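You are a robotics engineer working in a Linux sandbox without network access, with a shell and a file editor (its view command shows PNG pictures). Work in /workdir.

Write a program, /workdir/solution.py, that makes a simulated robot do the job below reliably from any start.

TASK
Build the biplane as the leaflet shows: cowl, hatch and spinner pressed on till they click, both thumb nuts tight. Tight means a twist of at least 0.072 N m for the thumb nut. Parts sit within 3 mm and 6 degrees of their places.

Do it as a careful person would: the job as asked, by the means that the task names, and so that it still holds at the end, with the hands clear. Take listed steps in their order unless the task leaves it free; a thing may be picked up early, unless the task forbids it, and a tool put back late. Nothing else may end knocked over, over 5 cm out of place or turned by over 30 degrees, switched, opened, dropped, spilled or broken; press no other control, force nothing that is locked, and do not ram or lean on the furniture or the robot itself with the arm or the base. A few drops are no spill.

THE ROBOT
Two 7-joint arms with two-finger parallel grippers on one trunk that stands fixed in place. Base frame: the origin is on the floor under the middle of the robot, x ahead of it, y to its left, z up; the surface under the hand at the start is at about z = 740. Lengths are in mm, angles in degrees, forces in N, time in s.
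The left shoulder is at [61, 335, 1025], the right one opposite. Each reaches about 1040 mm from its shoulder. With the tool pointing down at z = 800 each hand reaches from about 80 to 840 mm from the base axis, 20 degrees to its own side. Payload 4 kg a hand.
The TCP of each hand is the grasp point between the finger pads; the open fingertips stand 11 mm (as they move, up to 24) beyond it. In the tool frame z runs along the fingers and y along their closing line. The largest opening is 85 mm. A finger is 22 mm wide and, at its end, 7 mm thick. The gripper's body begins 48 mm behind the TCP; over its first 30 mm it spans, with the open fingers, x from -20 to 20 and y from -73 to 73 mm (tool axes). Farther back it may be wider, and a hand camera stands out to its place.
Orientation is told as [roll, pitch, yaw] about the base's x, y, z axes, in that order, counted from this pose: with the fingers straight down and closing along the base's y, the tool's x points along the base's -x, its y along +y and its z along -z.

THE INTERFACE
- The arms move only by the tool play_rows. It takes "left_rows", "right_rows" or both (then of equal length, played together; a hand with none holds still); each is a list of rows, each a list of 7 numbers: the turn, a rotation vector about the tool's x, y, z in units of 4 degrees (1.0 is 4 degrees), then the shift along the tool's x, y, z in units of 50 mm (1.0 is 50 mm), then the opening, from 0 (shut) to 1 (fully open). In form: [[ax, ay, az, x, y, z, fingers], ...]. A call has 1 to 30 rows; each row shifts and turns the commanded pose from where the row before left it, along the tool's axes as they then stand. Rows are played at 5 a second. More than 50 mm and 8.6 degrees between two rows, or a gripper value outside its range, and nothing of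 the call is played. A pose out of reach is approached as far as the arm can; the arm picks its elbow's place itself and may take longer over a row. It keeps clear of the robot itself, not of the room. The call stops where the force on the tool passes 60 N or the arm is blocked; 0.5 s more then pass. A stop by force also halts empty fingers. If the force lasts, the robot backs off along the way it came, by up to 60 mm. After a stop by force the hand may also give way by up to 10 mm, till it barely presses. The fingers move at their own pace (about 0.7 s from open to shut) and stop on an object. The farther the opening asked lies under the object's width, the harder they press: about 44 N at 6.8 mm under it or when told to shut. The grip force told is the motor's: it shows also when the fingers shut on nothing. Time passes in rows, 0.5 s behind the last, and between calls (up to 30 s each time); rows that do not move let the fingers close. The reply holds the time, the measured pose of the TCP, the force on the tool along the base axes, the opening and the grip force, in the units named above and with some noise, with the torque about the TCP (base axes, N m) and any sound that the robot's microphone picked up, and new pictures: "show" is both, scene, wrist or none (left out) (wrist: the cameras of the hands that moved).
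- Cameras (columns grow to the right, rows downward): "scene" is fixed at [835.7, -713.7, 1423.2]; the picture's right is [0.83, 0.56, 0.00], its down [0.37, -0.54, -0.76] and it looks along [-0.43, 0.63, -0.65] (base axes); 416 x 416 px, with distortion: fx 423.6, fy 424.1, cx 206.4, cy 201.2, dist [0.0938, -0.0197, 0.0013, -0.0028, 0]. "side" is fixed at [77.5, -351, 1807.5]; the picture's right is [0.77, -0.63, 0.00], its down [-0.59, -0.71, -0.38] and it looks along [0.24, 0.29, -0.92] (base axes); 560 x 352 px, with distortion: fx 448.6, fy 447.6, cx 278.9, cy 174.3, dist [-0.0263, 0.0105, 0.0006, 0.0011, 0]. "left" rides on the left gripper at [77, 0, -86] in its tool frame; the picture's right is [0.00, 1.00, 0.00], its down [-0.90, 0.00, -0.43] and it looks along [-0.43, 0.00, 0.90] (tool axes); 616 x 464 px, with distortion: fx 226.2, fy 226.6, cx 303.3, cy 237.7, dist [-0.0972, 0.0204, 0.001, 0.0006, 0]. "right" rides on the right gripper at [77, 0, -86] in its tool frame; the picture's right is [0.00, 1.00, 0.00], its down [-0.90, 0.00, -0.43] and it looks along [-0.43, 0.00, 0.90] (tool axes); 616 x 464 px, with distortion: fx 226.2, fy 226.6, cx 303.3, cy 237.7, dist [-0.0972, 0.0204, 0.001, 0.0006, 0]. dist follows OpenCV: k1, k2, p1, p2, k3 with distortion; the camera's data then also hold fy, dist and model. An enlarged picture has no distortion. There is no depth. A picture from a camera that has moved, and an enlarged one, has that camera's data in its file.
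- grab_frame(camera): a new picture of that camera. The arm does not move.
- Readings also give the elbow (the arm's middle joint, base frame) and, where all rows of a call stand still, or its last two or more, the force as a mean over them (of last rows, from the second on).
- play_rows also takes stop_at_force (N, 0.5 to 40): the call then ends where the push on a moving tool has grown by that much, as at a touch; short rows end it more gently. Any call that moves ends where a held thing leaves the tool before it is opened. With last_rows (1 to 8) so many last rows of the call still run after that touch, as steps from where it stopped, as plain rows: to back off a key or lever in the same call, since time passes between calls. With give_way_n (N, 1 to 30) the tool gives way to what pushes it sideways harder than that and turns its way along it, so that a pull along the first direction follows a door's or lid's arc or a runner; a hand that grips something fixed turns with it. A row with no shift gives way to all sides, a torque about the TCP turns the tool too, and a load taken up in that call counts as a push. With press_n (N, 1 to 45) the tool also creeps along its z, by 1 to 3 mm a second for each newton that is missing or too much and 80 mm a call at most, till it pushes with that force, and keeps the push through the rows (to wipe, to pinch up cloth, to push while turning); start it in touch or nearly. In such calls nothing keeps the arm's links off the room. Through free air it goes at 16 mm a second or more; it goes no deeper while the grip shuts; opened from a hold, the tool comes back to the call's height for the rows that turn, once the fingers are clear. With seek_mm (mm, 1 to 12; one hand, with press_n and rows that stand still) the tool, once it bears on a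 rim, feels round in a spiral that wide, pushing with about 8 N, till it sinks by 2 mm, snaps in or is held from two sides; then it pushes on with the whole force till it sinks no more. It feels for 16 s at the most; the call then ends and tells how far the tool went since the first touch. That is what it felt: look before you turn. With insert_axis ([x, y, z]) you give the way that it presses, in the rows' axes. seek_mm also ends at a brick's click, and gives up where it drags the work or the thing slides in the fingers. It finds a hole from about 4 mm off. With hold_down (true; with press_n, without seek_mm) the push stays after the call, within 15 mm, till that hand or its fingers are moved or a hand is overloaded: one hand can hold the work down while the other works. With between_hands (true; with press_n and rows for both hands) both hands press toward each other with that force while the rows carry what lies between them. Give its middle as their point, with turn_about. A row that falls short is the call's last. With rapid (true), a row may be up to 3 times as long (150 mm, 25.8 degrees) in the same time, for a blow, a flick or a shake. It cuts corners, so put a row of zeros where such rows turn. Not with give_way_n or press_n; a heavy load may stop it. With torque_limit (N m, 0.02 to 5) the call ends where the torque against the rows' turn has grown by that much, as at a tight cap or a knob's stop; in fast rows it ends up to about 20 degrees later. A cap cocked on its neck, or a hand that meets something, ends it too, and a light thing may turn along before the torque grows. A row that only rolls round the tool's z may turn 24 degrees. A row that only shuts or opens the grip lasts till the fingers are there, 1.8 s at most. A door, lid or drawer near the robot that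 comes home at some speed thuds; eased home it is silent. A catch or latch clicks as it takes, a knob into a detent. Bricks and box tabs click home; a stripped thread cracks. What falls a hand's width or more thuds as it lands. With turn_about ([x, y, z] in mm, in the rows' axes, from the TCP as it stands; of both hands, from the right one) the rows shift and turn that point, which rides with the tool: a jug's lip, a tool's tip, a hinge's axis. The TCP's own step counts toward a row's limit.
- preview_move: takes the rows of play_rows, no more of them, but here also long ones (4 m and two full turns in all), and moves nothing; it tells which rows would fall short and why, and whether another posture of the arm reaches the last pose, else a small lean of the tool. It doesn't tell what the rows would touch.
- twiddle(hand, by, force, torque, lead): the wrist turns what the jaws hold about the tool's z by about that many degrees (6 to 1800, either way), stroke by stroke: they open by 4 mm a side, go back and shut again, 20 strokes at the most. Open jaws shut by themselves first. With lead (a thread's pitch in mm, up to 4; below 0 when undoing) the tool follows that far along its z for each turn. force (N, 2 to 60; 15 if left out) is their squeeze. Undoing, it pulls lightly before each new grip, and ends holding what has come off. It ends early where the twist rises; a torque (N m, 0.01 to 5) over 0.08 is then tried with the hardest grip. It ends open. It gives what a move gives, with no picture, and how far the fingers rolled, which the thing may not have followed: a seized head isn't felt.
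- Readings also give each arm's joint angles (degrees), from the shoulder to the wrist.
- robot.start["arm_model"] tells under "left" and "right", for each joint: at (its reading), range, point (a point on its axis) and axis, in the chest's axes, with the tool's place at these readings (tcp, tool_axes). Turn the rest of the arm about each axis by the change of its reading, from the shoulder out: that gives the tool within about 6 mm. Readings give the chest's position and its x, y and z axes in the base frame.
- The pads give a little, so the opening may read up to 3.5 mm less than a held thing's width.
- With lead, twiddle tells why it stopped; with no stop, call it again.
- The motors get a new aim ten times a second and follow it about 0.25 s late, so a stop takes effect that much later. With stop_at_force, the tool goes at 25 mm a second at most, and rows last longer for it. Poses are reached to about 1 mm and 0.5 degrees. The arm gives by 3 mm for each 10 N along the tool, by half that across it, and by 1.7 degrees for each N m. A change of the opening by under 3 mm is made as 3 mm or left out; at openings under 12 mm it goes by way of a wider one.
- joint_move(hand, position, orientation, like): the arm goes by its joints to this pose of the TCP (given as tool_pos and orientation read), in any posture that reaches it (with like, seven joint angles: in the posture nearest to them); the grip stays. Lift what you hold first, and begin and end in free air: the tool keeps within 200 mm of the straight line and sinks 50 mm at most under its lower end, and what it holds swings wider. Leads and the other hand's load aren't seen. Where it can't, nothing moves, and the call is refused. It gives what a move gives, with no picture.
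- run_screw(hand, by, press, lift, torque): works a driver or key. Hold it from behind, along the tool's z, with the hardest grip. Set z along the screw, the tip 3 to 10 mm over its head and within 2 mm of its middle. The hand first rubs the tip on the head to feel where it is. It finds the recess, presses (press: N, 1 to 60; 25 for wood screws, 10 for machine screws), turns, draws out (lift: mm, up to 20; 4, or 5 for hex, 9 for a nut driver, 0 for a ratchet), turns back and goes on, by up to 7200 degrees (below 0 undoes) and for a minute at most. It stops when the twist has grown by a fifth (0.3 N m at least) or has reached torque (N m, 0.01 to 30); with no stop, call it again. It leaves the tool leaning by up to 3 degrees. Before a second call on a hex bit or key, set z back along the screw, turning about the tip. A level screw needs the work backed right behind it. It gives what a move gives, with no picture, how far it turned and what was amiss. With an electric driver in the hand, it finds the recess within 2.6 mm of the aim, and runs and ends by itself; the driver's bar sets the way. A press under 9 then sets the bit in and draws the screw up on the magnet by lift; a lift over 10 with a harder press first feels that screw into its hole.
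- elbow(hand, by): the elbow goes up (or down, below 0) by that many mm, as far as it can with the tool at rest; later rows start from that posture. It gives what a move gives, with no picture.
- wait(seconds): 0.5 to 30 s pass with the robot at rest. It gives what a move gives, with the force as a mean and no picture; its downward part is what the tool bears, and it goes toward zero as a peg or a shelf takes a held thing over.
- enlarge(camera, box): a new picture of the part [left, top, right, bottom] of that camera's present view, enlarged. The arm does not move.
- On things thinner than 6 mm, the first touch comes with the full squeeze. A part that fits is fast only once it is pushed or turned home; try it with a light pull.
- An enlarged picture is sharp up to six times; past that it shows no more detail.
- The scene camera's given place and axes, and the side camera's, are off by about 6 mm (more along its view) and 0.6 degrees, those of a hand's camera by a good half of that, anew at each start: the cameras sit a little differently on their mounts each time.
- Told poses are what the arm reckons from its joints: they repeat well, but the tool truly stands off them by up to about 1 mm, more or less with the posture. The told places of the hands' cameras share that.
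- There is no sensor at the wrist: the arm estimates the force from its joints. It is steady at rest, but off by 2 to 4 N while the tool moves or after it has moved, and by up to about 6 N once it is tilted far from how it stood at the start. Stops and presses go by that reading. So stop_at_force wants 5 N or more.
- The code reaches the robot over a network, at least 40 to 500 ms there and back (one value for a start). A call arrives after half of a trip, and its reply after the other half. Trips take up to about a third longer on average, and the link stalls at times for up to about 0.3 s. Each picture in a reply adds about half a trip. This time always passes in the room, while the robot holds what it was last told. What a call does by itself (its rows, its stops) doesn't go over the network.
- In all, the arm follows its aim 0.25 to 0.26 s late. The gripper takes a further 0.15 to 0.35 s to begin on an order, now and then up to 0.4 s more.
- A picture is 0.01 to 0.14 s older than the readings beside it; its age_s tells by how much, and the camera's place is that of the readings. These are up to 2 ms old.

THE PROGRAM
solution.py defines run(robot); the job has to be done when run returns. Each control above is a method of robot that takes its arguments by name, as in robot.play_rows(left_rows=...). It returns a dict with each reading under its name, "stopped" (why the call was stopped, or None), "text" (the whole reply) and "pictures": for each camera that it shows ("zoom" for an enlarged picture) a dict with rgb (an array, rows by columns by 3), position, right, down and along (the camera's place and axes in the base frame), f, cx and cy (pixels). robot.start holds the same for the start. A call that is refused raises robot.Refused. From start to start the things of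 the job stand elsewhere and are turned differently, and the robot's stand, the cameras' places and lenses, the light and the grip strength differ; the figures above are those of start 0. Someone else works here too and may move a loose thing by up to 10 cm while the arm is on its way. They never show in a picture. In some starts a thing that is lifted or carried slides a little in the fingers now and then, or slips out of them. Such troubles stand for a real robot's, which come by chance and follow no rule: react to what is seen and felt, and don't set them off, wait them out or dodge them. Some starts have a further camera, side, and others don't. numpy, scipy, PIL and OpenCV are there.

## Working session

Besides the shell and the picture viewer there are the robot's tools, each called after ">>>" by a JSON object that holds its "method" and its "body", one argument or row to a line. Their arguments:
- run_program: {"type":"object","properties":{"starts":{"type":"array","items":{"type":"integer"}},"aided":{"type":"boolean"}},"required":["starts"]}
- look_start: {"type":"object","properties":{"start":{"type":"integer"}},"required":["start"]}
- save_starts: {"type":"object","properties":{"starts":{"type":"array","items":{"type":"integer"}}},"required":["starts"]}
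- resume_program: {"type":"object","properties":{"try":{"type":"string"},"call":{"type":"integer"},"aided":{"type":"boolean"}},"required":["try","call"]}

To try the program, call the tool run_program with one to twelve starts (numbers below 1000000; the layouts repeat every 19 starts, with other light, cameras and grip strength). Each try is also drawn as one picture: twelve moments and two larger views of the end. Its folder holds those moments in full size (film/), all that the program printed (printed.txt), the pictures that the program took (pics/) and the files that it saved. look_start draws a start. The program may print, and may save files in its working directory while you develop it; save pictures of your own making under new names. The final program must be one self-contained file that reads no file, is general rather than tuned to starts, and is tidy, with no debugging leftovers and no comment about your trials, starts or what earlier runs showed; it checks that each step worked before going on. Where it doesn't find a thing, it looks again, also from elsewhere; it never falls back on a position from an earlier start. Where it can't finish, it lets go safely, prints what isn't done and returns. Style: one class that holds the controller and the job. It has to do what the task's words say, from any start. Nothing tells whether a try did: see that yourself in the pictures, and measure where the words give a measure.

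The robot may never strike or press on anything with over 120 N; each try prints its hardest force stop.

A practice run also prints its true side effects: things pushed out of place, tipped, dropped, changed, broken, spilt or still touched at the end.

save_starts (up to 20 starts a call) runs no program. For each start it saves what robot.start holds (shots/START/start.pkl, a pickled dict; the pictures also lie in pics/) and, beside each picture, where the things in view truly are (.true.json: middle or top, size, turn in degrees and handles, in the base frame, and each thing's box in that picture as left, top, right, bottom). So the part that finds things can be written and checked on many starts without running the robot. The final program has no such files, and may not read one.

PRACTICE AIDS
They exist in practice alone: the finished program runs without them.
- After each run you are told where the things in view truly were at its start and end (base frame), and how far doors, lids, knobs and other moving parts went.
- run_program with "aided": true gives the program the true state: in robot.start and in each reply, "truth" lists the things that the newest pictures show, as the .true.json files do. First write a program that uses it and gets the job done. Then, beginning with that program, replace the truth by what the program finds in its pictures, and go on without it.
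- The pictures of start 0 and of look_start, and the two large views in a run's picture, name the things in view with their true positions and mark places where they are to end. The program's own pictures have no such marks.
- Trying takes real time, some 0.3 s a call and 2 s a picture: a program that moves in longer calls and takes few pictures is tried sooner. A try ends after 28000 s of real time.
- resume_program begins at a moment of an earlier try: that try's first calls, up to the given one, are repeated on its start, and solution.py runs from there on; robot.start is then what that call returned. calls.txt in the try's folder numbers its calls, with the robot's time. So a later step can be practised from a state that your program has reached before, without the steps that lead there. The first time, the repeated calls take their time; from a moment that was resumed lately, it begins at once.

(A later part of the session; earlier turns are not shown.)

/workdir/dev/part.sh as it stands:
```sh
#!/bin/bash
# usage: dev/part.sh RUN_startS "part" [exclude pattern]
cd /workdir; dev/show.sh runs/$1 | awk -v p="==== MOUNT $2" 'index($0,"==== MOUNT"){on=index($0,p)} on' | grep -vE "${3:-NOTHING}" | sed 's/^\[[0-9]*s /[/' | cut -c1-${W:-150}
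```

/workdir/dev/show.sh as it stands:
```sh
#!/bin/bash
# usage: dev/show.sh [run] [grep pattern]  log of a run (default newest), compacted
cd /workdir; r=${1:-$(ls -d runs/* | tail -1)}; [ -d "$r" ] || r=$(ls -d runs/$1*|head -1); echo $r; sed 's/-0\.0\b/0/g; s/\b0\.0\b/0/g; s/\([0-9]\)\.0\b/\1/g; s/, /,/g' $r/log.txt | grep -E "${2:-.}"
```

```bash
cd /workdir; W=190 dev/part.sh 040_start153 "left nut" "cand[0-9]|UNWIND|CHECKP|NO PLAN" | head -40; echo; W=190 dev/part.sh 040_start162 "tailplane" "fit[0-9]|cand[0-9]|CHECKP|NO PLAN" | head -32
```

```text
[c818] ==== MOUNT left nut
[c822] PLAN left nut right grip [0,0,4,0,0,0] gap 16 from [-21.8,-349.1,0.9,0,0,128.1] lean 0 to [-0.4,24.5,120,0,0,90.3] 0.4s
[c825] fit185 left nut 0.85 doubt 0.16 d [-0.7,-0.1,0,0,0,-0.1]
[c828] fingers right 0 -> 17.7 30
[c831] DROPPED left nut row 12 at [29,24,168]
[c832] !! TROUBLE left nut RuntimeError('the left nut was dropped for a test')
[c833] fingers right 6 -> 5.9 0.1
[c845] fit186 fuselage 0.95 doubt 0.18 d [-0.2,0.9,-0.2,0,0,0.3]
[c845] fit187 fuselage 0.95 doubt 0.15 d [0,0,0,0,0,0]
[c845] PLANE [-0.2,0.9,0,0,0,0.3] True
[c884] rec190 left nut 0.84 [77.8,254.8,9.3,2,89.9,-2] awk 90 1.3s
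[c884] NUDGE left nut
[c889] nudged True
[c898] rec191 left nut 0.87 [57.4,250.5,8.9,99.6,43.6,-99.1] awk 90 1.1s
[c899] PLAN left nut left grip [4,0,8,0,-90,0] gap 16 from [57.4,250.5,8.9,99.3,43.5,-99.3] lean 0 to None 0.1s
[c902] fit192 left nut 0.85 doubt 0.16 d [-0.8,-0.6,0,0,0,-0.8]
[c905] fingers left 0 -> 17.7 30.4
[c906] LAY DOWN left nut
[c911] push stopped left [-0.5,-0.2,-2.6] dF [0,2,2] w 17.7
[c911] RELEASE left nut at [-95,144.9,7.2,99.9,42.7,-100.1] awk 90
[c912] fingers left 27.7 -> 27.3 0.1
[c922] rec193 left nut 0.84 [-93.4,144.2,8.8,99.9,43.1,-99.6] awk 90 1.3s
[c923] PLAN left nut left grip [0,0,8,-69,0,166] gap 16 from [-93.4,144.2,8.8,99.7,43.1,-99.7] lean 45 to None 0.1s
[c926] fit194 left nut 0.68 doubt 0.59 d [1.4,0.9,0.1,0,0,0.5]
[c926] fit195 left nut 0.70 doubt 0.87 d [0.8,0.3,0.5,1.5,-1.6,0.6]
[c929] fingers left 0 -> 17.7 30
[c930] LAY DOWN left nut
[c931] !! PATH left -3.99 18 hand of 20
   c933 wait {'heard': 'thud'}
[c935] push stopped left [-0.1,-0.3,-4.4] dF [1,1,2] w 17.7
[c935] RELEASE left nut at [-99.9,140.3,0.8,0.1,0.1,-132.8] awk 0
[c936] fingers left 27.7 -> 27.9 0
[c936] !! PATH left -2.19 1 hand of 14
[c947] rec196 left nut 0.33 [-99.3,141.4,0.2,0.1,0,66] awk 0 3.6s
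[c972] rec199 left nut 0.20 [-99.5,142.1,8.3,-27.2,-16,95.3] awk 34 4.2s
[c1063] rec206 left nut 0.24 [4.9,27.4,119.8,0.3,-0.1,0.6] awk 0 0.6s
[c1174] rec215 left nut 0.22 [5.3,27.4,119.9,0.5,-0.2,0.4] awk 1 0.7s
[c1174] FAILED left nut
[c1185] fit216 fuselage 0.88 doubt 0.18 d [-0.1,0.6,-0.3,-0.1,0,0.2]
[c1185] fit217 fuselage 0.86 doubt 0.15 d [0,0,0,0,0,0]

[c930] ==== MOUNT tailplane
[c940] PLAN tailplane left grip [15,-30,4,-24,24,88] gap 16 from [70.5,305,12,0,0,0] lean 30 to [148.4,0.8,60,0,0,0.1] 1.6s
[c946] fingers left 0 -> 40.5 29.4
[c949] UNWIND left True [3.1,62,38.5,65.5,-61.7,83.8,132.9]
   c951 play_rows {'heard': 'thud'}
[c951] DROPPED tailplane row 20 at [-72,382,253]
[c952] !! TROUBLE tailplane RuntimeError('the tailplane was dropped for a test')
[c963] PLANE [0.4,0.3,0,0,0,0.1] True
[c971] rec134 tailplane 0.99 [-84.2,346.4,0.9,0.6,-0.3,110.7] awk 1 2.2s
[c1001] PLAN tailplane left grip [15,0,1,0,0,90] gap 16 from [-84.2,346.4,1,0,0,110.7] lean 0 to None 0.1s
[c1007] fingers left 0 -> 42 29.4
[c1008] LAY DOWN tailplane
[c1013] push stopped left [-0.6,-0.5,-4.3] dF [0,0,3] w 42
[c1013] RELEASE tailplane at [71.2,305.5,12.3,-0.1,-0.1,-0.2] awk 0
[c1014] fingers left 52 -> 52.4 0
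[c1023] rec136 tailplane 0.95 [70.9,304.9,12.2,0,-0.6,-0.1] awk 1 3.1s
[c1033] PLAN tailplane left grip [15,-30,4,-24,24,88] gap 16 from [70.8,304.9,12.3,0,0,-0.1] lean 30 to [148.4,0.7,60,0,0,0.1] 1.1s
[c1039] fingers left 0 -> 40.5 29.6
[c1041] UNWIND left True [-1.4,59.7,27,65,-52.9,78.3,129]
[c1047] !! TROUBLE tailplane RuntimeError('the arm did not get to the plane')
[c1047] LAY DOWN tailplane
[c1053] push stopped left [-0.1,1,-4.8] dF [1,-2,1] w 40.5
[c1053] RELEASE tailplane at [70.7,304.1,12.8,0,-0.2,-0.1] awk 0
[c1054] fingers left 50.5 -> 50.8 0.1
[c1066] PLANE [0.4,0.3,0,0,0,0.1] True
[c1074] rec140 tailplane 0.96 [70.2,305.4,12.6,0,-0.6,-2.3] awk 1 3.1s
[c1084] PLAN tailplane left grip [15,-30,4,-24,24,88] gap 16 from [70.1,305.4,12.8,0,0,-2.3] lean 30 to [148.4,0.6,60,0,0,0.1] 1.0s
[c1090] fingers left 0 -> 40.5 29.4
[c1092] UNWIND left True [-5.1,59.4,19,63,-45.9,76.7,127.2]
[c1098] !! TROUBLE tailplane RuntimeError('the arm did not get to the plane')
[c1098] LAY DOWN tailplane
[c1104] push stopped left [0.8,-0.4,-6.3] dF [-2,0,3] w 40
```

```bash
cd /workdir; grep -n "stopped.*[Ff]orce\|was stopped\|was blocked" runs/040_start16[01]/log.txt | grep -v "push stopped" | cut -c1-230 | head -8; n=$(grep -n "NOT ARRIVED\|was stopped" runs/040_start160/log.txt | head -1 | cut -d: -f1); dev/show.sh runs/040_start160 | sed -n "$((n-14)),$((n+14))p" | cut -c1-200
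```

```text
runs/040_start160/log.txt:1432:   c3115 play_rows {'stopped': 'stopped in row 10 (right hand): the force on the tool passed its limit at 67 N (the readings are from after th'}
runs/040_start160/log.txt:1434:   c3118 play_rows {'stopped': 'stopped in row 5 (right hand): the force on the tool passed its limit at 65 N (the readings are from after the'}
runs/040_start160/log.txt:1436:   c3121 play_rows {'stopped': 'stopped in row 5 (right hand): the force on the tool passed its limit at 92 N (the readings are from after the'}
runs/040_start160/log.txt:1438:   c3124 play_rows {'stopped': 'stopped in row 6 (right hand): the force on the tool passed its limit at 76 N (the readings are from after the'}
runs/040_start160/log.txt:1440:   c3127 play_rows {'stopped': 'stopped in row 5 (right hand): the force on the tool passed its limit at 66 N (the readings are from after the'}
runs/040_start160/log.txt:1442:   c3130 play_rows {'stopped': 'stopped in row 5 (right hand): the force on the tool passed its limit at 64 N (the readings are from after the'}
runs/040_start160/log.txt:1444:   c3133 play_rows {'stopped': 'stopped in row 5 (right hand): the force on the tool passed its limit at 65 N (the readings are from after the'}
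runs/040_start160/log.txt:1446:   c3136 play_rows {'stopped': 'stopped in row 5 (right hand): the force on the tool passed its limit at 66 N (the readings are from after the'}
[724s c409] PLAN tailplane left grip [15,0,1,0,0,90] gap 16 from [70.5,305,12,0,0,0] lean 0 to [149.5,1,60,0,0,0.1] 1.2s
[732s c412] fit102 tailplane 0.97 doubt 0.09 d [-1.4,0,0.5,0.1,0,0.1]
[739s c415] fingers left 0 -> 42.1 42.7
[745s c418] DROPPED tailplane row 6 at [165,103,174]
[747s c419] !! TROUBLE tailplane RuntimeError('the tailplane was dropped for a test')
[749s c420] fingers left 6 -> 6 0.1
[773s c432] fit103 fuselage 0.95 doubt 0.10 d [0.6,-0.4,0.7,0.2,0.2,-0.1]
[773s c432] fit104 fuselage 0.95 doubt 0.09 d [0,0,0.1,0,0,0]
[773s c432] PLANE [0.6,-0.5,0,0,0,-0.1] True
[798s c444] cand105 tailplane [[102,140],[225,183]]
[823s c456] rec106 tailplane 0.91 [124.5,142.5,14,-13.8,178.9,0.4] awk 180 13.7s
[823s c456] NO PLAN tailplane 0.0s
[848s c460] PLAN tailplane right grip [15,-25,4,119,-119,16] gap 16 from [124.6,142.5,13.8,-13.8,179.5,0] lean 15 to None 4.3s
[857s c463] fit107 tailplane 0.99 doubt 0.11 d [0.2,0.3,0.1,0,0,-0.1]
   c466 play_rows {'stopped': 'stopped in row 1 (right hand): the held thing left the tool'}
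[864s c467] !! NOT ARRIVED right [0.2,0.3,-0.24,0.13,-0.1,-0.1] None
[864s c467] fingers right 0 -> 0 34.6
[864s c467] !! TROUBLE tailplane RuntimeError('the fingers missed the tailplane')
[866s c468] fingers right 6 -> 6 0
[891s c480] fit108 fuselage 0.92 doubt 0.10 d [0.6,-0.4,0.2,0.1,0.1,-0.1]
[891s c480] fit109 fuselage 0.92 doubt 0.10 d [0,0,0,0,0,0]
[891s c480] PLANE [0.6,-0.4,0,0,0,-0.1] True
[902s c488] rec110 tailplane 0.28 [117.4,180.1,5,179.5,-12,-0.1] awk 180 10.6s
[929s c495] cand111 tailplane [[134,148],[224,184]]
[954s c507] rec112 tailplane 0.20 [114.4,174.2,5,-179.9,-6,0] awk 180 10.7s
[976s c515] rec113 tailplane 0.38 [225.7,179.1,24,-72.8,67.1,72.6] awk 150 10.2s
[992s c519] cand114 tailplane []
[1006s c526] cand115 tailplane [[131,149],[227,184]]
[1026s c537] rec116 tailplane 0.28 [115.5,166.5,5.2,-179.6,-12,0.3] awk 180 11.4s
```

```bash
cd /workdir; wc -l src/*.py; cat mk.sh; cat src/a_geom.py
```

```text
   622 src/a_geom.py
   190 src/b_motion.py
   283 src/c_vision.py
   264 src/d_search.py
   583 src/e_handle.py
   208 src/f_job.py
  2150 total
#!/bin/bash
cd /workdir; if [ -z "$1" ]; then cat src/*.py > solution.py; else cat src/*.py dev/debug.py $1 > solution.py; fi; python3 -m py_compile solution.py
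"""Builds the biplane kit as its leaflet shows.

Every part is found by fitting a model of its edges to the hand cameras' pictures: before it is
gripped, again in the fingers, and once more after it has been let go on the plane.

Poses are 4 x 4 matrices, lengths are in mm and angles in degrees.  The board's frame has its origin
on the mat under the middle of the two wing studs, x towards the plane's tail and z up.  A part's own
frame has the board's axes when the part sits on the plane.
"""
from collections import namedtuple
from functools import lru_cache
from itertools import islice, product

import cv2
import numpy as np
from scipy.linalg import null_space
from scipy.ndimage import gaussian_filter1d
from scipy.optimize import least_squares
from scipy.spatial import ConvexHull, Delaunay
from scipy.spatial.transform import Rotation

inv = np.linalg.inv
norm = np.linalg.norm


# ---------------------------------------------------------------------------------------- poses

def frame(x=0.0, y=0.0, z=0.0, yaw=0.0, pitch=0.0, roll=0.0):
    pose = np.eye(4)
    pose[:3, :3] = Rotation.from_euler("xyz", [roll, pitch, yaw], degrees=True).as_matrix()
    pose[:3, 3] = x, y, z
    return pose


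def from_step(step):
    """The pose of a shift and a rotation vector, six numbers."""
    pose = np.eye(4)
    pose[:3, :3] = Rotation.from_rotvec(step[3:], degrees=True).as_matrix()
    pose[:3, 3] = step[:3]
    return pose


def to_step(pose):
    return np.r_[pose[:3, 3], Rotation.from_matrix(pose[:3, :3]).as_rotvec(degrees=True)]


def apply(pose, points):
    return np.asarray(points, float) @ pose[:3, :3].T + pose[:3, 3]


def shifted(pose, shift):
    """The pose moved along the axes of the frame that it is given in."""
    return frame(*shift) @ pose


def raised(pose, height):
    return shifted(pose, (0, 0, height))


def wrap(angle):
    return (angle + 180) % 360 - 180


def heading(pose):
    """The turn of a pose about the vertical, with its lean taken out."""
    return np.degrees(np.arctan2(pose[1, 0] - pose[0, 1], pose[0, 0] + pose[1, 1]))


def levelled(pose):
    return frame(*pose[:3, 3], heading(pose))


def angle_between(a, b):
    return np.degrees(np.arccos(np.clip(np.dot(a, b), -1, 1)))


DOWN = frame(pitch=180)     # the tool with its fingers straight down, closing along y


# --------------------------------------------------------------------------------------- shapes

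# edges: sharp edges and printed lines; rounds: point clouds of curved bodies, seen by their
# outlines; bodies, solids: the corners and the face planes of convex bodies, which hide things and are
# in the hand's way; tints: its colours, before a "|" those that it is looked for by.
Shape = namedtuple("Shape", "edges rounds solids corners bodies tints")

# The logarithms of red and of blue over green, less those of the mat.
TINTS = {"mat": (0, 0), "table": (0.08, 0.32), "grey": (0.2, 0.13), "wood": (0.32, -0.12), "gold": (0.33, -0.55),
         "yellow": (0.42, -1.15), "red": (1.05, -0.1), "green": (-0.22, -0.28), "blue": (-0.1, 0.58)}


def shape(edges=(), rounds=(), bodies=(), tints=" ".join(TINTS)):
    solids = [np.unique(ConvexHull(body).equations.round(4), axis=0) for body in bodies]
    edges = np.concatenate(edges) if len(edges) else np.zeros((0, 2, 3))
    return Shape(edges, list(rounds), solids, np.concatenate(bodies), bodies, tints)


def line(points, closed=False):
    points = np.array(points, float)
    segments = np.stack([points, np.roll(points, -1, axis=0)], axis=1)
    return segments if closed else segments[:-1]


def rect(x0, x1, y0, y1, z):
    return line([(x0, y0, z), (x1, y0, z), (x1, y1, z), (x0, y1, z)], True)


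def box(x0, x1, y0, y1, z0, z1):
    return np.array(list(product((x0, x1), (y0, y1), (z0, z1))), float)


def ring(centre, radius, axis=2, count=24):
    angles = (np.arange(count) + 0.5) * 2 * np.pi / count
    points = np.zeros((count, 3))
    points[:, [i for i in range(3) if i != axis]] = np.c_[np.cos(angles), np.sin(angles)]
    return points * radius * (1 + 3.3 / count ** 2) + centre


def circle(centre, radius, axis=2, count=24):
    return line(ring(centre, radius, axis, count), True)


def turned(profile, axis, centre=(0, 0, 0), count=24):
    """A round body from (place along the axis, radius) pairs."""
    return np.concatenate([ring(centre + np.eye(3)[axis] * at, r, axis, count) for at, r in profile])


def prism(outline, axis, low, high):
    """The corners of an outline drawn out along an axis."""
    return np.concatenate([np.insert(np.array(outline, float), axis, at, axis=1) for at in (low, high)])


def prism_edges(outline, axis, low, high):
    near, far = np.split(prism(outline, axis, low, high), 2)
    return np.concatenate([line(near, True), line(far, True), np.stack([near, far], axis=1)])


def mirrored(points):
    """The points and their mirror images in y."""
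    return np.concatenate([points, np.array(points) * (1, -1, 1)])


def both_sides(bodies):
    return bodies + [body * (1, -1, 1) for body in bodies]


def fingertip(width):
    """How far the fingertips stand beyond the TCP at this opening."""
    return 24.3 + 57.15 * (np.sqrt(1 - (width / 114.3 - 0.09) ** 2) - 0.996)


def hand_boxes(width):
    """The gripper at this opening, with its camera and wrist, in the tool's frame."""
    half, tip = width / 2, fingertip(width)
    finger = [(-11, 11, half, half + 7.5, tip - 37.5, tip),
              (-11.5, 11.5, half + 4, half + 13.5, tip - 40, tip - 5),
              (-15, 15, max(half - 4, 0), half + 31, -50, tip - 38),
              (-20, 20, 0, max(half + 32, 62), -95, -48)]
    other = [(x0, x1, -y1, -y0, z0, z1) for x0, x1, y0, y1, z0, z1 in finger]
    return finger + other + [(-56, 40, -40, 40, -170, -80), (64, 101, -24, 24, -120, -79),
                             (-48, 84, -48, 48, -260, -120)]


@lru_cache
def hand_shape(width, count=8):
    """The gripper's shape; with a count of None also that of its camera and wrist."""
    return shape(bodies=[box(*limits) for limits in hand_boxes(width)[:count]])


@lru_cache
def hand_points(width):
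    """Points on the hand's surface, closest together on the fingers."""
    clouds = []
    for limits in hand_boxes(width):
        spacing = 3 if limits[5] > -10 else 8
        axes = [np.linspace(a, b, int((b - a) / spacing) + 2) for a, b in np.reshape(limits, (3, 2))]
        grid = np.stack(np.meshgrid(*axes), axis=-1).reshape(-1, 3)
        clouds.append(grid[((grid == limits[::2]) | (grid == limits[1::2])).any(axis=1)])
    return np.concatenate(clouds)


def hands_apart(one, other, margin=2.5):
    """Whether two hands with these grips on one part can both open."""
    points = apply(one.tool, hand_points(round(one.width) + 10))
    return all(clearance(points, [(hand_shape(round(other.width) + gap, None), other.tool)], 3) >= margin
               for gap in (0, 16))


def surface_points(body):
    """A shape's corners and points along its edges."""
    shares = np.linspace(0, 1, 12)[:, None, None]
    return np.r_[body.corners, (body.edges[:, 0] * shares + body.edges[:, 1] * (1 - shares)).reshape(-1, 3)]


def centroid(body):
    cells = np.concatenate([cloud[Delaunay(cloud).simplices] for cloud in body.bodies])
    return np.average(cells.mean(axis=1), axis=0, weights=np.abs(np.linalg.det(cells[:, 1:] - cells[:, :1])))


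def hidden(points, eye, things):
    """Which of the points cannot be seen from the eye for the (shape, pose) things."""
    result = np.zeros(len(points), bool)
    for body, pose in things:
        back = inv(pose)
        local = apply(back, points)
        rays = apply(back, eye) - local
        for planes in body.solids:
            outside = local @ planes[:, :3].T + planes[:, 3] + 0.25
            slope = rays @ planes[:, :3].T
            slope[np.abs(slope) < 1e-9] = 1e-9
            crossing = -outside / slope
            enter = np.where(slope < 0, crossing, 0).max(axis=1)
            leave = np.where(slope > 0, crossing, 1).min(axis=1)
            result |= np.maximum(enter, 0) < np.minimum(leave, 1)
    return result


def clearance(points, things, enough=25.0):
    """The least distance from the points to the (shape, pose) things; below 0 inside one."""
    least = enough
    for body, pose in things:
        local = apply(inv(pose), points)
        near = (local > body.corners.min(axis=0) - enough) & (local < body.corners.max(axis=0) + enough)
        local = local[near.all(axis=1)]
        for planes in body.solids if len(local) else ():
            least = min(least, (local @ planes[:, :3].T + planes[:, 3]).max(axis=1).min())
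    return least


# -------------------------------------------------------------------------------------- the kit

def fuselage_shape():
    deck = [(-58, 0), (-58, 15.5), (-62.7, 15.5), (-62.7, 11.8), (-65.9, 11.8), (-65.9, 18.9),
            (95.7, 18.9), (143.2, 12), (182.1, 12), (182.1, 0)]
    side = [line([(x, y, 60) for x, y in deck]),
            line([(-65.9, 18.9, 60), (-65.9, 18.9, 22), (95.7, 18.9, 22)]),
            line([(-16.9, 19, 25.5), (19.9, 19, 25.5), (19.9, 19, 32.4), (-16.9, 19, 32.4)], True)]
    top = [rect(-53.5, -24.5, -15.5, 15.5, 63), rect(-51.5, -26.5, -10.5, 10.5, 63),
           rect(40.5, 87.5, -15.5, 15.5, 63), rect(43.5, 84.5, -9.5, 9.5, 63),
           rect(-14, 14, -33, 33, 111.8), rect(154.6, 177.6, -2.5, 2.5, 60)]
    pillars = [np.r_[box(x - 2, x + 2, 12, 16, 60, 61), box(at - 2, at + 2, 24, 28, 108, 109)]
               for x, at in ((-15, -9), (24, 9))]
    bodies = [box(-65.9, 95.7, -18.9, 18.9, 22, 60), box(-14, 14, -33, 33, 108.7, 111.8),
              np.r_[box(95, 95.7, -18.9, 18.9, 22, 60), box(143, 143.2, -12, 12, 44, 60)],
              box(143, 182.1, -12, 12, 44, 60), box(-53.5, -24.5, -15.5, 15.5, 60, 63),
              box(40.5, 87.5, -15.5, 15.5, 60, 63), box(152, 182, -8, 8, 0, 44)]
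    bodies += both_sides(pillars + [box(-2.5, 2.5, 21.5, 26.5, 111, 128), box(146, 150, 6, 10, 60, 68),
                                    box(-73, -27, 39, 61, 0, 8), box(-68, -32, 44, 56, 0, 36),
                                    np.r_[box(-62, -36, 0, 19, 20, 26), box(-52, -48, 44, 45, 16, 20)]])
    return shape([mirrored(np.concatenate(side))] + top, bodies=bodies, tints="red wood grey")


def stands_shape():
    bodies = [box(-33, -14.5, 218, 252, 0, 6), box(-47, -33, 228, 242, 0, 5),
              box(-14.5, -4, 330, 340, 0, 36), box(-30, -14.5, 333, 337, 28, 32),
              box(-52, -41, -345, -335, 0, 36), box(-60, -52, -342, -338, 28, 32), box(143, 181, 170, 187, 0, 11)]
    bodies += both_sides([box(82, 112, 127, 143, 0, 8)])
    bodies += [box(x0, x1, y - 6, y + 6, 0, 12) for x0, x1, y in (
        (55, 111, 268), (55, 111, 342), (132, 196, 258), (132, 196, 344), (52, 116, -258),
        (52, 116, -344), (132, 196, -160), (132, 196, -320))]
    return shape(bodies=bodies, tints="wood gold grey")


def block_shape(length, width, height, tints):
    def outline(inset, z):
        return rect(inset - length / 2, length / 2 - inset, inset - width / 2, width / 2 - inset, z)

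    foot, waist, top = outline(2, 0), outline(0, 2), outline(0.2, height - 0.25)
    uprights = np.stack([outline(0.15, 2)[:, 0], top[:, 0]], axis=1)
    return shape([foot, waist, top, uprights], [], [np.r_[foot[:, 0], waist[:, 0], top[:, 0]]], tints)


def cover_shape(length, marks, tints, dome=()):
    half = [(19, 0), (19, 10.4), (17, 14.6), (13, 18)]
    outline = half + [(-y, z) for y, z in half[::-1]]
    ends = -length / 2, length / 2
    edges = prism_edges(outline, 0, *ends)
    edges = edges[~(edges[:, :, 2] == 10.4).all(axis=1)]
    return shape([edges, *marks], [], [prism(outline, 0, *ends), *dome], tints)


def hatch_shape():
    foot = ring((0, 0, 18), np.array([23.1, 11, 0]))
    dome = np.r_[foot, ring((0, 0, 24), np.array([16, 7.5, 0]), count=12), [(0, 0, 27)]]
    return cover_shape(54, [line(foot, True)], "red | grey blue table", [dome])


def cowl_shape():
    return cover_shape(36, [rect(x - 0.8, x + 0.8, -8, 8, 18) for x in (-9, -3, 3, 9)], "grey wood mat")


def motor_shape():
    plate = [(-15, -16), (15, -16), (15, 16), (-15, 16)]
    can = turned([(-9, 11), (-24, 11), (-26, 10)], 0)
    collar = turned([(-26, 5), (-29, 5)], 0)
    shaft = turned([(-29, 2), (-41, 2), (-42, 1.1)], 0, count=12)
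    return shape([prism_edges(plate, 0, -4, 0), circle((-26, 0, 0), 10, 0)], [can, collar, shaft],
                 [prism(plate, 0, -4, 0), can, collar, shaft, turned([(-4, 9), (-9, 9)], 0)], "gold wood | yellow grey")


def propeller_shape():
    hub = turned([(0, 6.75), (-8, 6.75)], 0)
    chords = np.array([(3.7, 8, 3.1), (3.6, 15, 5.4), (2.3, 23, 6.5), (1.4, 31, 5.1), (0.8, 37, 3.4), (0.5, 40, 1.7)])
    blades = [np.r_[chords, chords[::-1] * (-1, 1, -1)] * (1, end, end) - (4, 0, 0) for end in (1, -1)]
    return shape([line(blade) for blade in blades], [hub],
                 [hub, *(np.r_[blade, blade + (0.3, 0, 0)] for blade in blades)], "grey wood")


def spinner_shape():
    cone = turned([(0, 8), (-7.5, 8), (-11.5, 7), (-15, 5), (-17.3, 2.6), (-18.3, 0.6)], 0)
    return shape([circle((0, 0, 0), radius, 0) for radius in (8, 2.3)], [cone], [cone], "yellow | gold grey")


def tailplane_shape():
    half = [(-6, 14), (3.2, 49.2), (5.5, 53.2), (12, 57.6), (18, 58), (27.7, 57.7), (33.4, 52.8),
            (36, 48.4)]
    outline = half + [(x, -y) for x, y in half[::-1]]
    edges = [mirrored(line([(5, y, 5), (34, y, 5)])) for y in (36, 46)]
    for z in (0, 5):
        edges += [line([(x, y, z) for x, y in outline], True), mirrored(circle((0, 8, z), 2.5, count=12)),
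                  rect(6.6, 29.4, -2.3, 2.3, z)]
    return shape(edges, [], [prism(outline, 2, 0, 5)], "yellow red | gold grey")


def fin_shape():
    blade = [(-15.6, 0), (-17.8, 1.2), (-18.5, 3.1), (0.8, 43.1), (8, 47.8), (17, 47.8), (24.2, 37.7),
             (25.1, 14.2), (22.4, 1.8), (20.2, 0)]
    tab = [(11, 0), (11, -9.5), (9.5, -11), (-9.5, -11), (-11, -9.5), (-11, 0)]
    return shape([prism_edges(blade + tab, 1, -2, 2)], [], [prism(blade, 1, -2, 2), prism(tab, 1, -2, 2)],
                 "red | wood grey")


AEROFOIL = [(-24, 3.4), (-22.5, 5.1), (-19, 7), (-13, 8), (8, 8), (21, 5.9), (34.1, 2.4)]


def wing_body(root, tip):
    section = np.array(AEROFOIL + [(34, 0), (-22, 0)])
    stations = [(root, 1), (tip - 17, 1), (tip - 9, 0.93), (tip - 3, 0.7), (tip, 0.3)]
    return np.concatenate([np.insert((section - (3, 3)) * size + (3, 3), 1, y, axis=1)
                           for y, size in stations])


def wing_ribs(places):
    return [line([(x, y, z) for x, z in outline]) for y in places for outline in (AEROFOIL, [(-22, 0), (34, 0)])]


def lower_wing_shape(side):
    flip = np.array([1, side, 1])
    body = prism(AEROFOIL + [(34, 0), (-22, 0)], 1, 0, 114)
    tongue = np.r_[box(-16.5, 19.5, -14.5, 0, 1, 7), box(-15, 18, -16.3, 0, 2.5, 5.5)]
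    edges = wing_ribs((0, 99.8, 113.8)) + [line([(x, 0, z), (x, 112, z)]) for x, z in AEROFOIL[::6]]
    edges += [line([(x, 0, z), (x, -14.5, z)]) for x in (-16.5, 19.5) for z in (1, 7)]
    edges += [rect(-10.2, 10.2, 86.7, 90.9, z) for z in (0, 8)]
    return shape([edge * flip for edge in edges], [],
                 [body * flip, wing_body(0, 131) * flip, tongue * flip], "yellow red wood | gold grey")


def upper_wing_shape():
    half = wing_ribs((134.2, 148.2)) + [line([(x, 0, z), (x, 146, z)]) for x, z in AEROFOIL[::6]]
    for z in (0, 8):
        half += [rect(-10.8, 10.8, 104.8, 111.4, z), circle((0, 24, z), 2.65, count=12)]
    return shape([mirrored(np.concatenate(half))], [], [mirrored(wing_body(0, 165))], "yellow red | gold grey")


def strut_shape():
    foot, head = [(14, 3), (9, 17)], [(9, 64), (14, 78)]
    lower_tab, upper_tab = [(8.5, -7), (10, -4.8), (10, 0)], [(10, 78), (10, 83.5)]
    flange = [(-12, -6), (12, -6), (12, 6), (-12, 6)]
    edges = [line([(end * x, y, z) for x, z in half])
             for half in (foot + head + upper_tab, lower_tab) for end in (1, -1) for y in (-2, 2)]
    edges += [prism_edges(flange, 2, 0, 3), rect(-8.5, 8.5, -0.75, 0.75, 86), rect(-8.5, 8.5, -0.75, 0.75, -7)]
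    edges += [line([(x, -2, 78), (x, 2, 78)]) for x in (-14, 14)]
    flares = [prism([(end * x, z) for x, z in half for end in (1, -1)], 1, -2, 2) for half in (foot, head)]
    return shape(edges, [], [prism(flange, 2, 0, 3), box(-9, 9, -2, 2, -7, 86), *flares], "wood | grey")


def nut_shape():
    knob, boss = turned([(4, 8.7), (13, 8.7)], 2), turned([(0, 7), (4, 7)], 2)
    rims = [circle((0, 0, z), radius) for z, radius in ((0, 3.4), (0, 7), (4, 7), (4, 8.5), (13, 8.5), (13, 2.6))]
    return shape(rims, [knob], [knob, boss], "grey wood")


FUSELAGE = fuselage_shape()
STANDS = stands_shape()
TABLE_Z = -12
MAT_HEIGHT = 740.0 - TABLE_Z
# A little under the mat and the table, which the fingertips may brush.
GROUND = shape(bodies=[box(-151, 205, -410, 410, -40, -1.5), box(-900, 900, -900, 900, -60, TABLE_Z - 1.5)])
EASEL = shape([line([(0, -210, 5), (0, 210, 5), (148.5, 210, 262), (148.5, -210, 262)], True)],
              bodies=[prism([(0, 0), (0, 5), (148.5, 262), (300, 0)], 1, -210, 210)])


def beyond_mat(points):
    """How far points in the board's frame lie outside the mat; below 0 on it."""
    return np.maximum(np.abs(points[..., 0] - 27) - 178, np.abs(points[..., 1]) - 410)


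# A pair of opposite faces for the pads.  pose: their middle, with y along the closing line; width: how
# far apart they are; face: half their size in x and z; reach: how far past it the fingertips may go;
# offset: where in x the pads had best have their middle.
Hold = namedtuple("Hold", "pose width face reach offset", defaults=(0,))
# tool: the tool's pose in the part's frame; cost: what speaks against this grip.
Grip = namedtuple("Grip", "tool width cost")


def grips_on(hold):
    """The grips on a hold from every side, with the fingers slid along it and drawn back."""
    spots = np.array(list(product(np.linspace(-1, 1, 15), (0,), np.linspace(-1, 1, 15))))
    spots *= hold.face[0], 0, hold.face[1]
    for flip, lean, slide, back in product((0, 180), range(0, 360, 15), (0, -5, 5, -10, 10), range(0, 16, 2)):
        tips = frame(hold.offset, yaw=flip, pitch=lean) @ frame(slide, 0, back - hold.reach)
        x, _, z = apply(inv(tips), spots).T
        under = (np.abs(x) <= 11) & (z >= 0) & (z <= 37)
        if under.mean() >= min(0.45, 10 / hold.face[0] / hold.face[1]) and z[under].max() >= 3.5:
            yield Grip(hold.pose @ tips @ DOWN @ frame(z=-fingertip(hold.width)), hold.width, 1.2 * abs(slide) + back)


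# stand: where the kit presents the part (None: it lies loose); seat: its place on the plane; onto: the
# thing that takes it; way, depth: the direction in which it goes in, and how far; holds: the first is
# the best to mount it by; alike: the turns after which it is the same; aside: the step from before its
# seat to where it does not hide that; short: how far short of its seat a light push may leave it;
# beyond: how far past its seat that push aims (below 0 where the plane tips before a touch is felt);
# click: the most force to click it on, in N.
Part = namedtuple("Part", "shape stand seat onto way depth holds alike aside short beyond click",
                  defaults=((0, 0, 0), 2.2, 4, 0))
DOWNWARD, AFT = (0, 0, -1), (1, 0, 0)
PITCH, THREAD = 0.8, 4.6    # of the studs, and how far a nut is screwed down them
ONE_WAY, TWO_WAYS, TWO_SIDES = [np.eye(4)], [np.eye(4), frame(yaw=180)], [np.eye(4), frame(roll=180)]


def block(length, width, height, tints, seat):
    holds = [Hold(frame(z=height / 2), width, (length / 2, height / 2), height / 2 - 3),
             Hold(frame(z=height / 2, yaw=90), length, (width / 2, height / 2), height / 2 - 3),
             Hold(frame(z=height / 2, roll=90), height, (length / 2, width / 2), width / 2 - 3)]
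    return Part(block_shape(length, width, height, tints), None, seat, "fuselage", DOWNWARD, 63 - seat[2, 3],
                holds, TWO_WAYS)


def cover(body, length, seat):
    holds = [Hold(frame(z=5.5), 38, (length / 2, 5), 3), Hold(frame(z=8, yaw=90), length, (17, 8), 5)]
    return Part(body, None, seat, "fuselage", DOWNWARD, 14, holds, TWO_WAYS, short=2.9, click=24)


def chord_holds(middle, yaw, chord, face, reach, apart):
    """The holds across a wing: at its middle, and so far to either side that two hands have room."""
    return [Hold(frame(*middle, yaw) @ frame(aside), chord, face, reach) for aside in (0, -apart, apart)]


def lower_wing(side, stand):
    return Part(lower_wing_shape(side), stand, frame(0, 19 * side, 25.7), "fuselage", (0, -side, 0), 16.5,
                chord_holds((5, 68 * side, 2), -90 * side, 58, (20, 2), 6.2, 32), ONE_WAY, (-45, 10 * side, 45),
                short=1.8, beyond=9)


def strut(side):
    return Part(strut_shape(), frame(97, 135 * side, 8), frame(0, 108 * side, 33),
                "left wing" if side > 0 else "right wing", DOWNWARD, 7,
                [Hold(frame(z=55), 4, (9, 20), 13), Hold(frame(z=34, yaw=90), 18, (2, 17), 6)], TWO_WAYS,
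                (40, 0, 15), beyond=-1)


def thumb_nut(side):
    return Part(nut_shape(), None, frame(0, 24 * side, 120), "upper wing", DOWNWARD, 8.5,
                [Hold(frame(z=8), 17.5, (1, 5), 4)], [frame(yaw=yaw) for yaw in range(0, 360, 30)], (30, 0, 0),
                short=THREAD + 2.2, beyond=0)


PARTS = {       # in the leaflet's order
    "battery": block(40, 18, 24, "blue table | grey", frame(64, 0, 49)),
    "receiver": block(24, 20, 20, "green mat | grey", frame(-39, 0, 53)),
    "hatch": cover(hatch_shape(), 54, frame(64, 0, 60)),
    "cowl": cover(cowl_shape(), 36, frame(-39, 0, 60)),
    "motor": Part(motor_shape(), frame(-20.8, 235, 16), frame(-58.3, 0, 44), "fuselage", DOWNWARD, 32,
                  [Hold(frame(-16.5, roll=roll), 22, (7.5, 1), 6, -4.5) for roll in (0, 90)], TWO_SIDES, (32, 0, 20)),
    "propeller": Part(propeller_shape(), frame(-14.8, 335, 30), frame(-87.3, 0, 44), "motor", AFT, 13,
                      [Hold(frame(-4), 80, (1, 2), 7)], TWO_SIDES, short=3),
    "spinner": Part(spinner_shape(), frame(-52.2, -340, 30, pitch=-3.5), frame(-95.3, 0, 44), "motor", AFT, 5,
                    [Hold(frame(-3.75), 16, (3.75, 1), 6, -8.75)], [frame(roll=roll) for roll in range(0, 360, 30)],
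                    short=3, click=19),
    "tailplane": Part(tailplane_shape(), frame(70.5, 305, 12), frame(148, 0, 60), "fuselage", DOWNWARD, 8,
                      chord_holds((15, 0, 2.5), 90, 42, (11, 2.5), 1.5, 25), ONE_WAY, (42, 0, 0)),
    "fin": Part(fin_shape(), frame(163.2, 178.6, 11), frame(166.3, 0, 66), "tailplane", DOWNWARD, 12,
                [Hold(frame(5, 0, 25), 4, (12, 15), 7), Hold(frame(z=-5, yaw=90, pitch=90), 22, (4.5, 2), 2, 7.5)],
                ONE_WAY),
    "left wing": lower_wing(1, frame(158.7, 239.3, 12)),
    "right wing": lower_wing(-1, frame(79, -239.2, 12)),
    "left strut": strut(1),
    "right strut": strut(-1),
    "upper wing": Part(upper_wing_shape(), frame(159, -240, 12), frame(0, 0, 112), "fuselage", DOWNWARD, 16.5,
                       chord_holds((5, 0, 2), 90, 58, (20, 2), 6.2, 45), ONE_WAY, (-62, 35, 0)),
    "left nut": thumb_nut(1),
    "right nut": thumb_nut(-1),
}


def is_nut(name):
    return name.endswith("nut")


def is_flat(name):
    return name.endswith(("wing", "tailplane", "fin", "strut"))


def has_entered(name, short):
    """Whether a part that is so far short of its seat is well inside it.  Sideways the plane has more play."""
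    return short < PARTS[name].depth - (5 if PARTS[name].way == DOWNWARD else 8)


def shape_of(what):
    return PARTS[what].shape if what in PARTS else {"fuselage": FUSELAGE, "easel": EASEL}[what]


def middle_of(name):
    corners = PARTS[name].shape.corners
    return (corners.min(axis=0) + corners.max(axis=0)) / 2


def middle_at(name, pose):
    return apply(pose, middle_of(name))


def size_of(name):
    return 2 * norm(PARTS[name].shape.corners - middle_of(name), axis=1).max()


def turn_between(name, a, b):
    """The least angle between two poses of a part."""
    cosine = max(np.trace((a @ turn)[:3, :3].T @ b[:3, :3]) - 1 for turn in PARTS[name].alike) / 2
    return np.degrees(np.arccos(np.clip(cosine, -1, 1)))


@lru_cache
def grips_of(name):
    """All grips on a part in which the fingers are clear of the rest of it."""
    part, grips = PARTS[name], []
    for rank, hold in enumerate(part.holds):
        fingers = hand_points(round(hold.width) + 3)
        fingers = fingers[fingers[:, 2] > fingertip(hold.width) - 37]
        grips += [grip._replace(cost=grip.cost + 25 * (rank > 0)) for grip in grips_on(hold)
                  if clearance(apply(grip.tool, fingers), [(part.shape, np.eye(4))], 1) > 0.5]
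    return grips


def ups(name, pose):
    """The vertical in a part's frame, for each of the turns after which it is the same."""
    return np.array([(pose @ turn)[2, :3] for turn in PARTS[name].alike])


def awkwardness(name, pose):
    """How far a part lies from the right way up, in degrees; more if it lies on a face of its best hold."""
    up = ups(name, pose)
    return np.min(angle_between(up, (0, 0, 1)) + 60 * np.abs(up @ PARTS[name].holds[0].pose[:3, 1]))


@lru_cache
def postures(name):
    """The poses in which a part can rest on the plane z = 0, with its centre of mass over the origin."""
    centre = centroid(PARTS[name].shape)
    corners = PARTS[name].shape.corners - centre
    faces = ConvexHull(corners).equations
    jolts = ring((0, 0, -np.cos(0.3)), np.sin(0.3))
    normals, found = [], []
    for *normal, offset in sorted(faces, key=lambda face: -face[3] - 8 * np.abs(face[:3]).max()):
        pose = frame(z=-offset)
        pose[:3, :3] = Rotation.align_vectors([DOWNWARD], [normal])[0].as_matrix()
        stable = (corners @ pose[:3, :3].T @ jolts.T).max(axis=0).min() > -offset - 0.1
        if stable and all(angle_between(normal, known) > 25 for known in normals):
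            normals += [turn[:3, :3] @ normal for turn in PARTS[name].alike]
            found.append(pose @ frame(*-centre))
    return found


def ways_down(name, held, width):
    """The leans of the hand at which it can let go of a part on the plane z = 0, over the origin.  Each
    is told as a cost, which counts how the part falls and how it comes to lie, and the part's pose."""
    ways = []
    for lean in (0, 15, -15, 30, -30, 45):
        tool = frame(pitch=lean) @ DOWN
        pose = tool @ held
        bottom = apply(pose, PARTS[name].shape.corners)[:, 2].min()
        lowest = min(bottom, apply(tool, hand_shape(round(width), None).corners)[:, 2].min())
        falls = [angle_between(ups(name, pose), posture[2, :3]).min() for posture in postures(name)]
        fall, posture = min(falls), postures(name)[np.argmin(falls)]
        cost = awkwardness(name, posture) + fall / 2 + 4 * max(0, fall - 25) + 3 * (bottom - lowest) + abs(lean) / 10
        ways.append((cost, shifted(pose, (*-middle_at(name, pose)[:2], -lowest))))
    return ways


def settled(name, pose):
    """The pose of a part at rest with the small lean taken out that only the fit has given it, and for
    a round one with its hold level."""
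    if len(PARTS[name].alike) > 2:
        spins = (from_step(to_step(PARTS[name].alike[1]) * share) for share in np.linspace(-0.5, 0.5, 31))
        pose = min((pose @ spin for spin in spins), key=lambda each: awkwardness(name, each))
    for posture, turn in product(postures(name), PARTS[name].alike):
        up = pose[:3, :3] @ (posture @ turn)[2, :3]
        if angle_between(up, (0, 0, 1)) < 4:
            change, middle = np.eye(4), frame(*middle_at(name, pose))
            change[:3, :3] = Rotation.align_vectors([(0, 0, 1)], [up])[0].as_matrix()
            return middle @ change @ inv(middle) @ pose
    return pose


# rgb: the picture; camera: its told pose; lens: fx, fy, cx, cy and distortion; tool, width: its hand
# then; hands: the (shape, pose) of both hands and what they held.
View = namedtuple("View", "hand rgb camera lens tool width hands")
# score: the share of the model's edge points that the pictures show; support: how many more they show
# than not; doubt: how far off it may be sideways.
Fit = namedtuple("Fit", "pose score support doubt", defaults=(0.0, -np.inf, np.inf))
# pose, target: the part's pose before and after; gap: how much wider than it the fingers come down.
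Plan = namedtuple("Plan", "grip pose target gap")
# pose: the part's pose in the tool's frame; width: the opening at which the fingers stopped on it.
Load = namedtuple("Load", "name pose width")

HANDS = {"left": 1, "right": -1}
FULL_OPENING = 85.0
GOOD_FIT = 0.58
TOUCH = 6           # N
TIGHT = 0.14        # N m: twice what is asked, as the wrist feels it only roughly
USUAL_POSTURE = [0, 25, 0, 90, 0, 70, 0]
```

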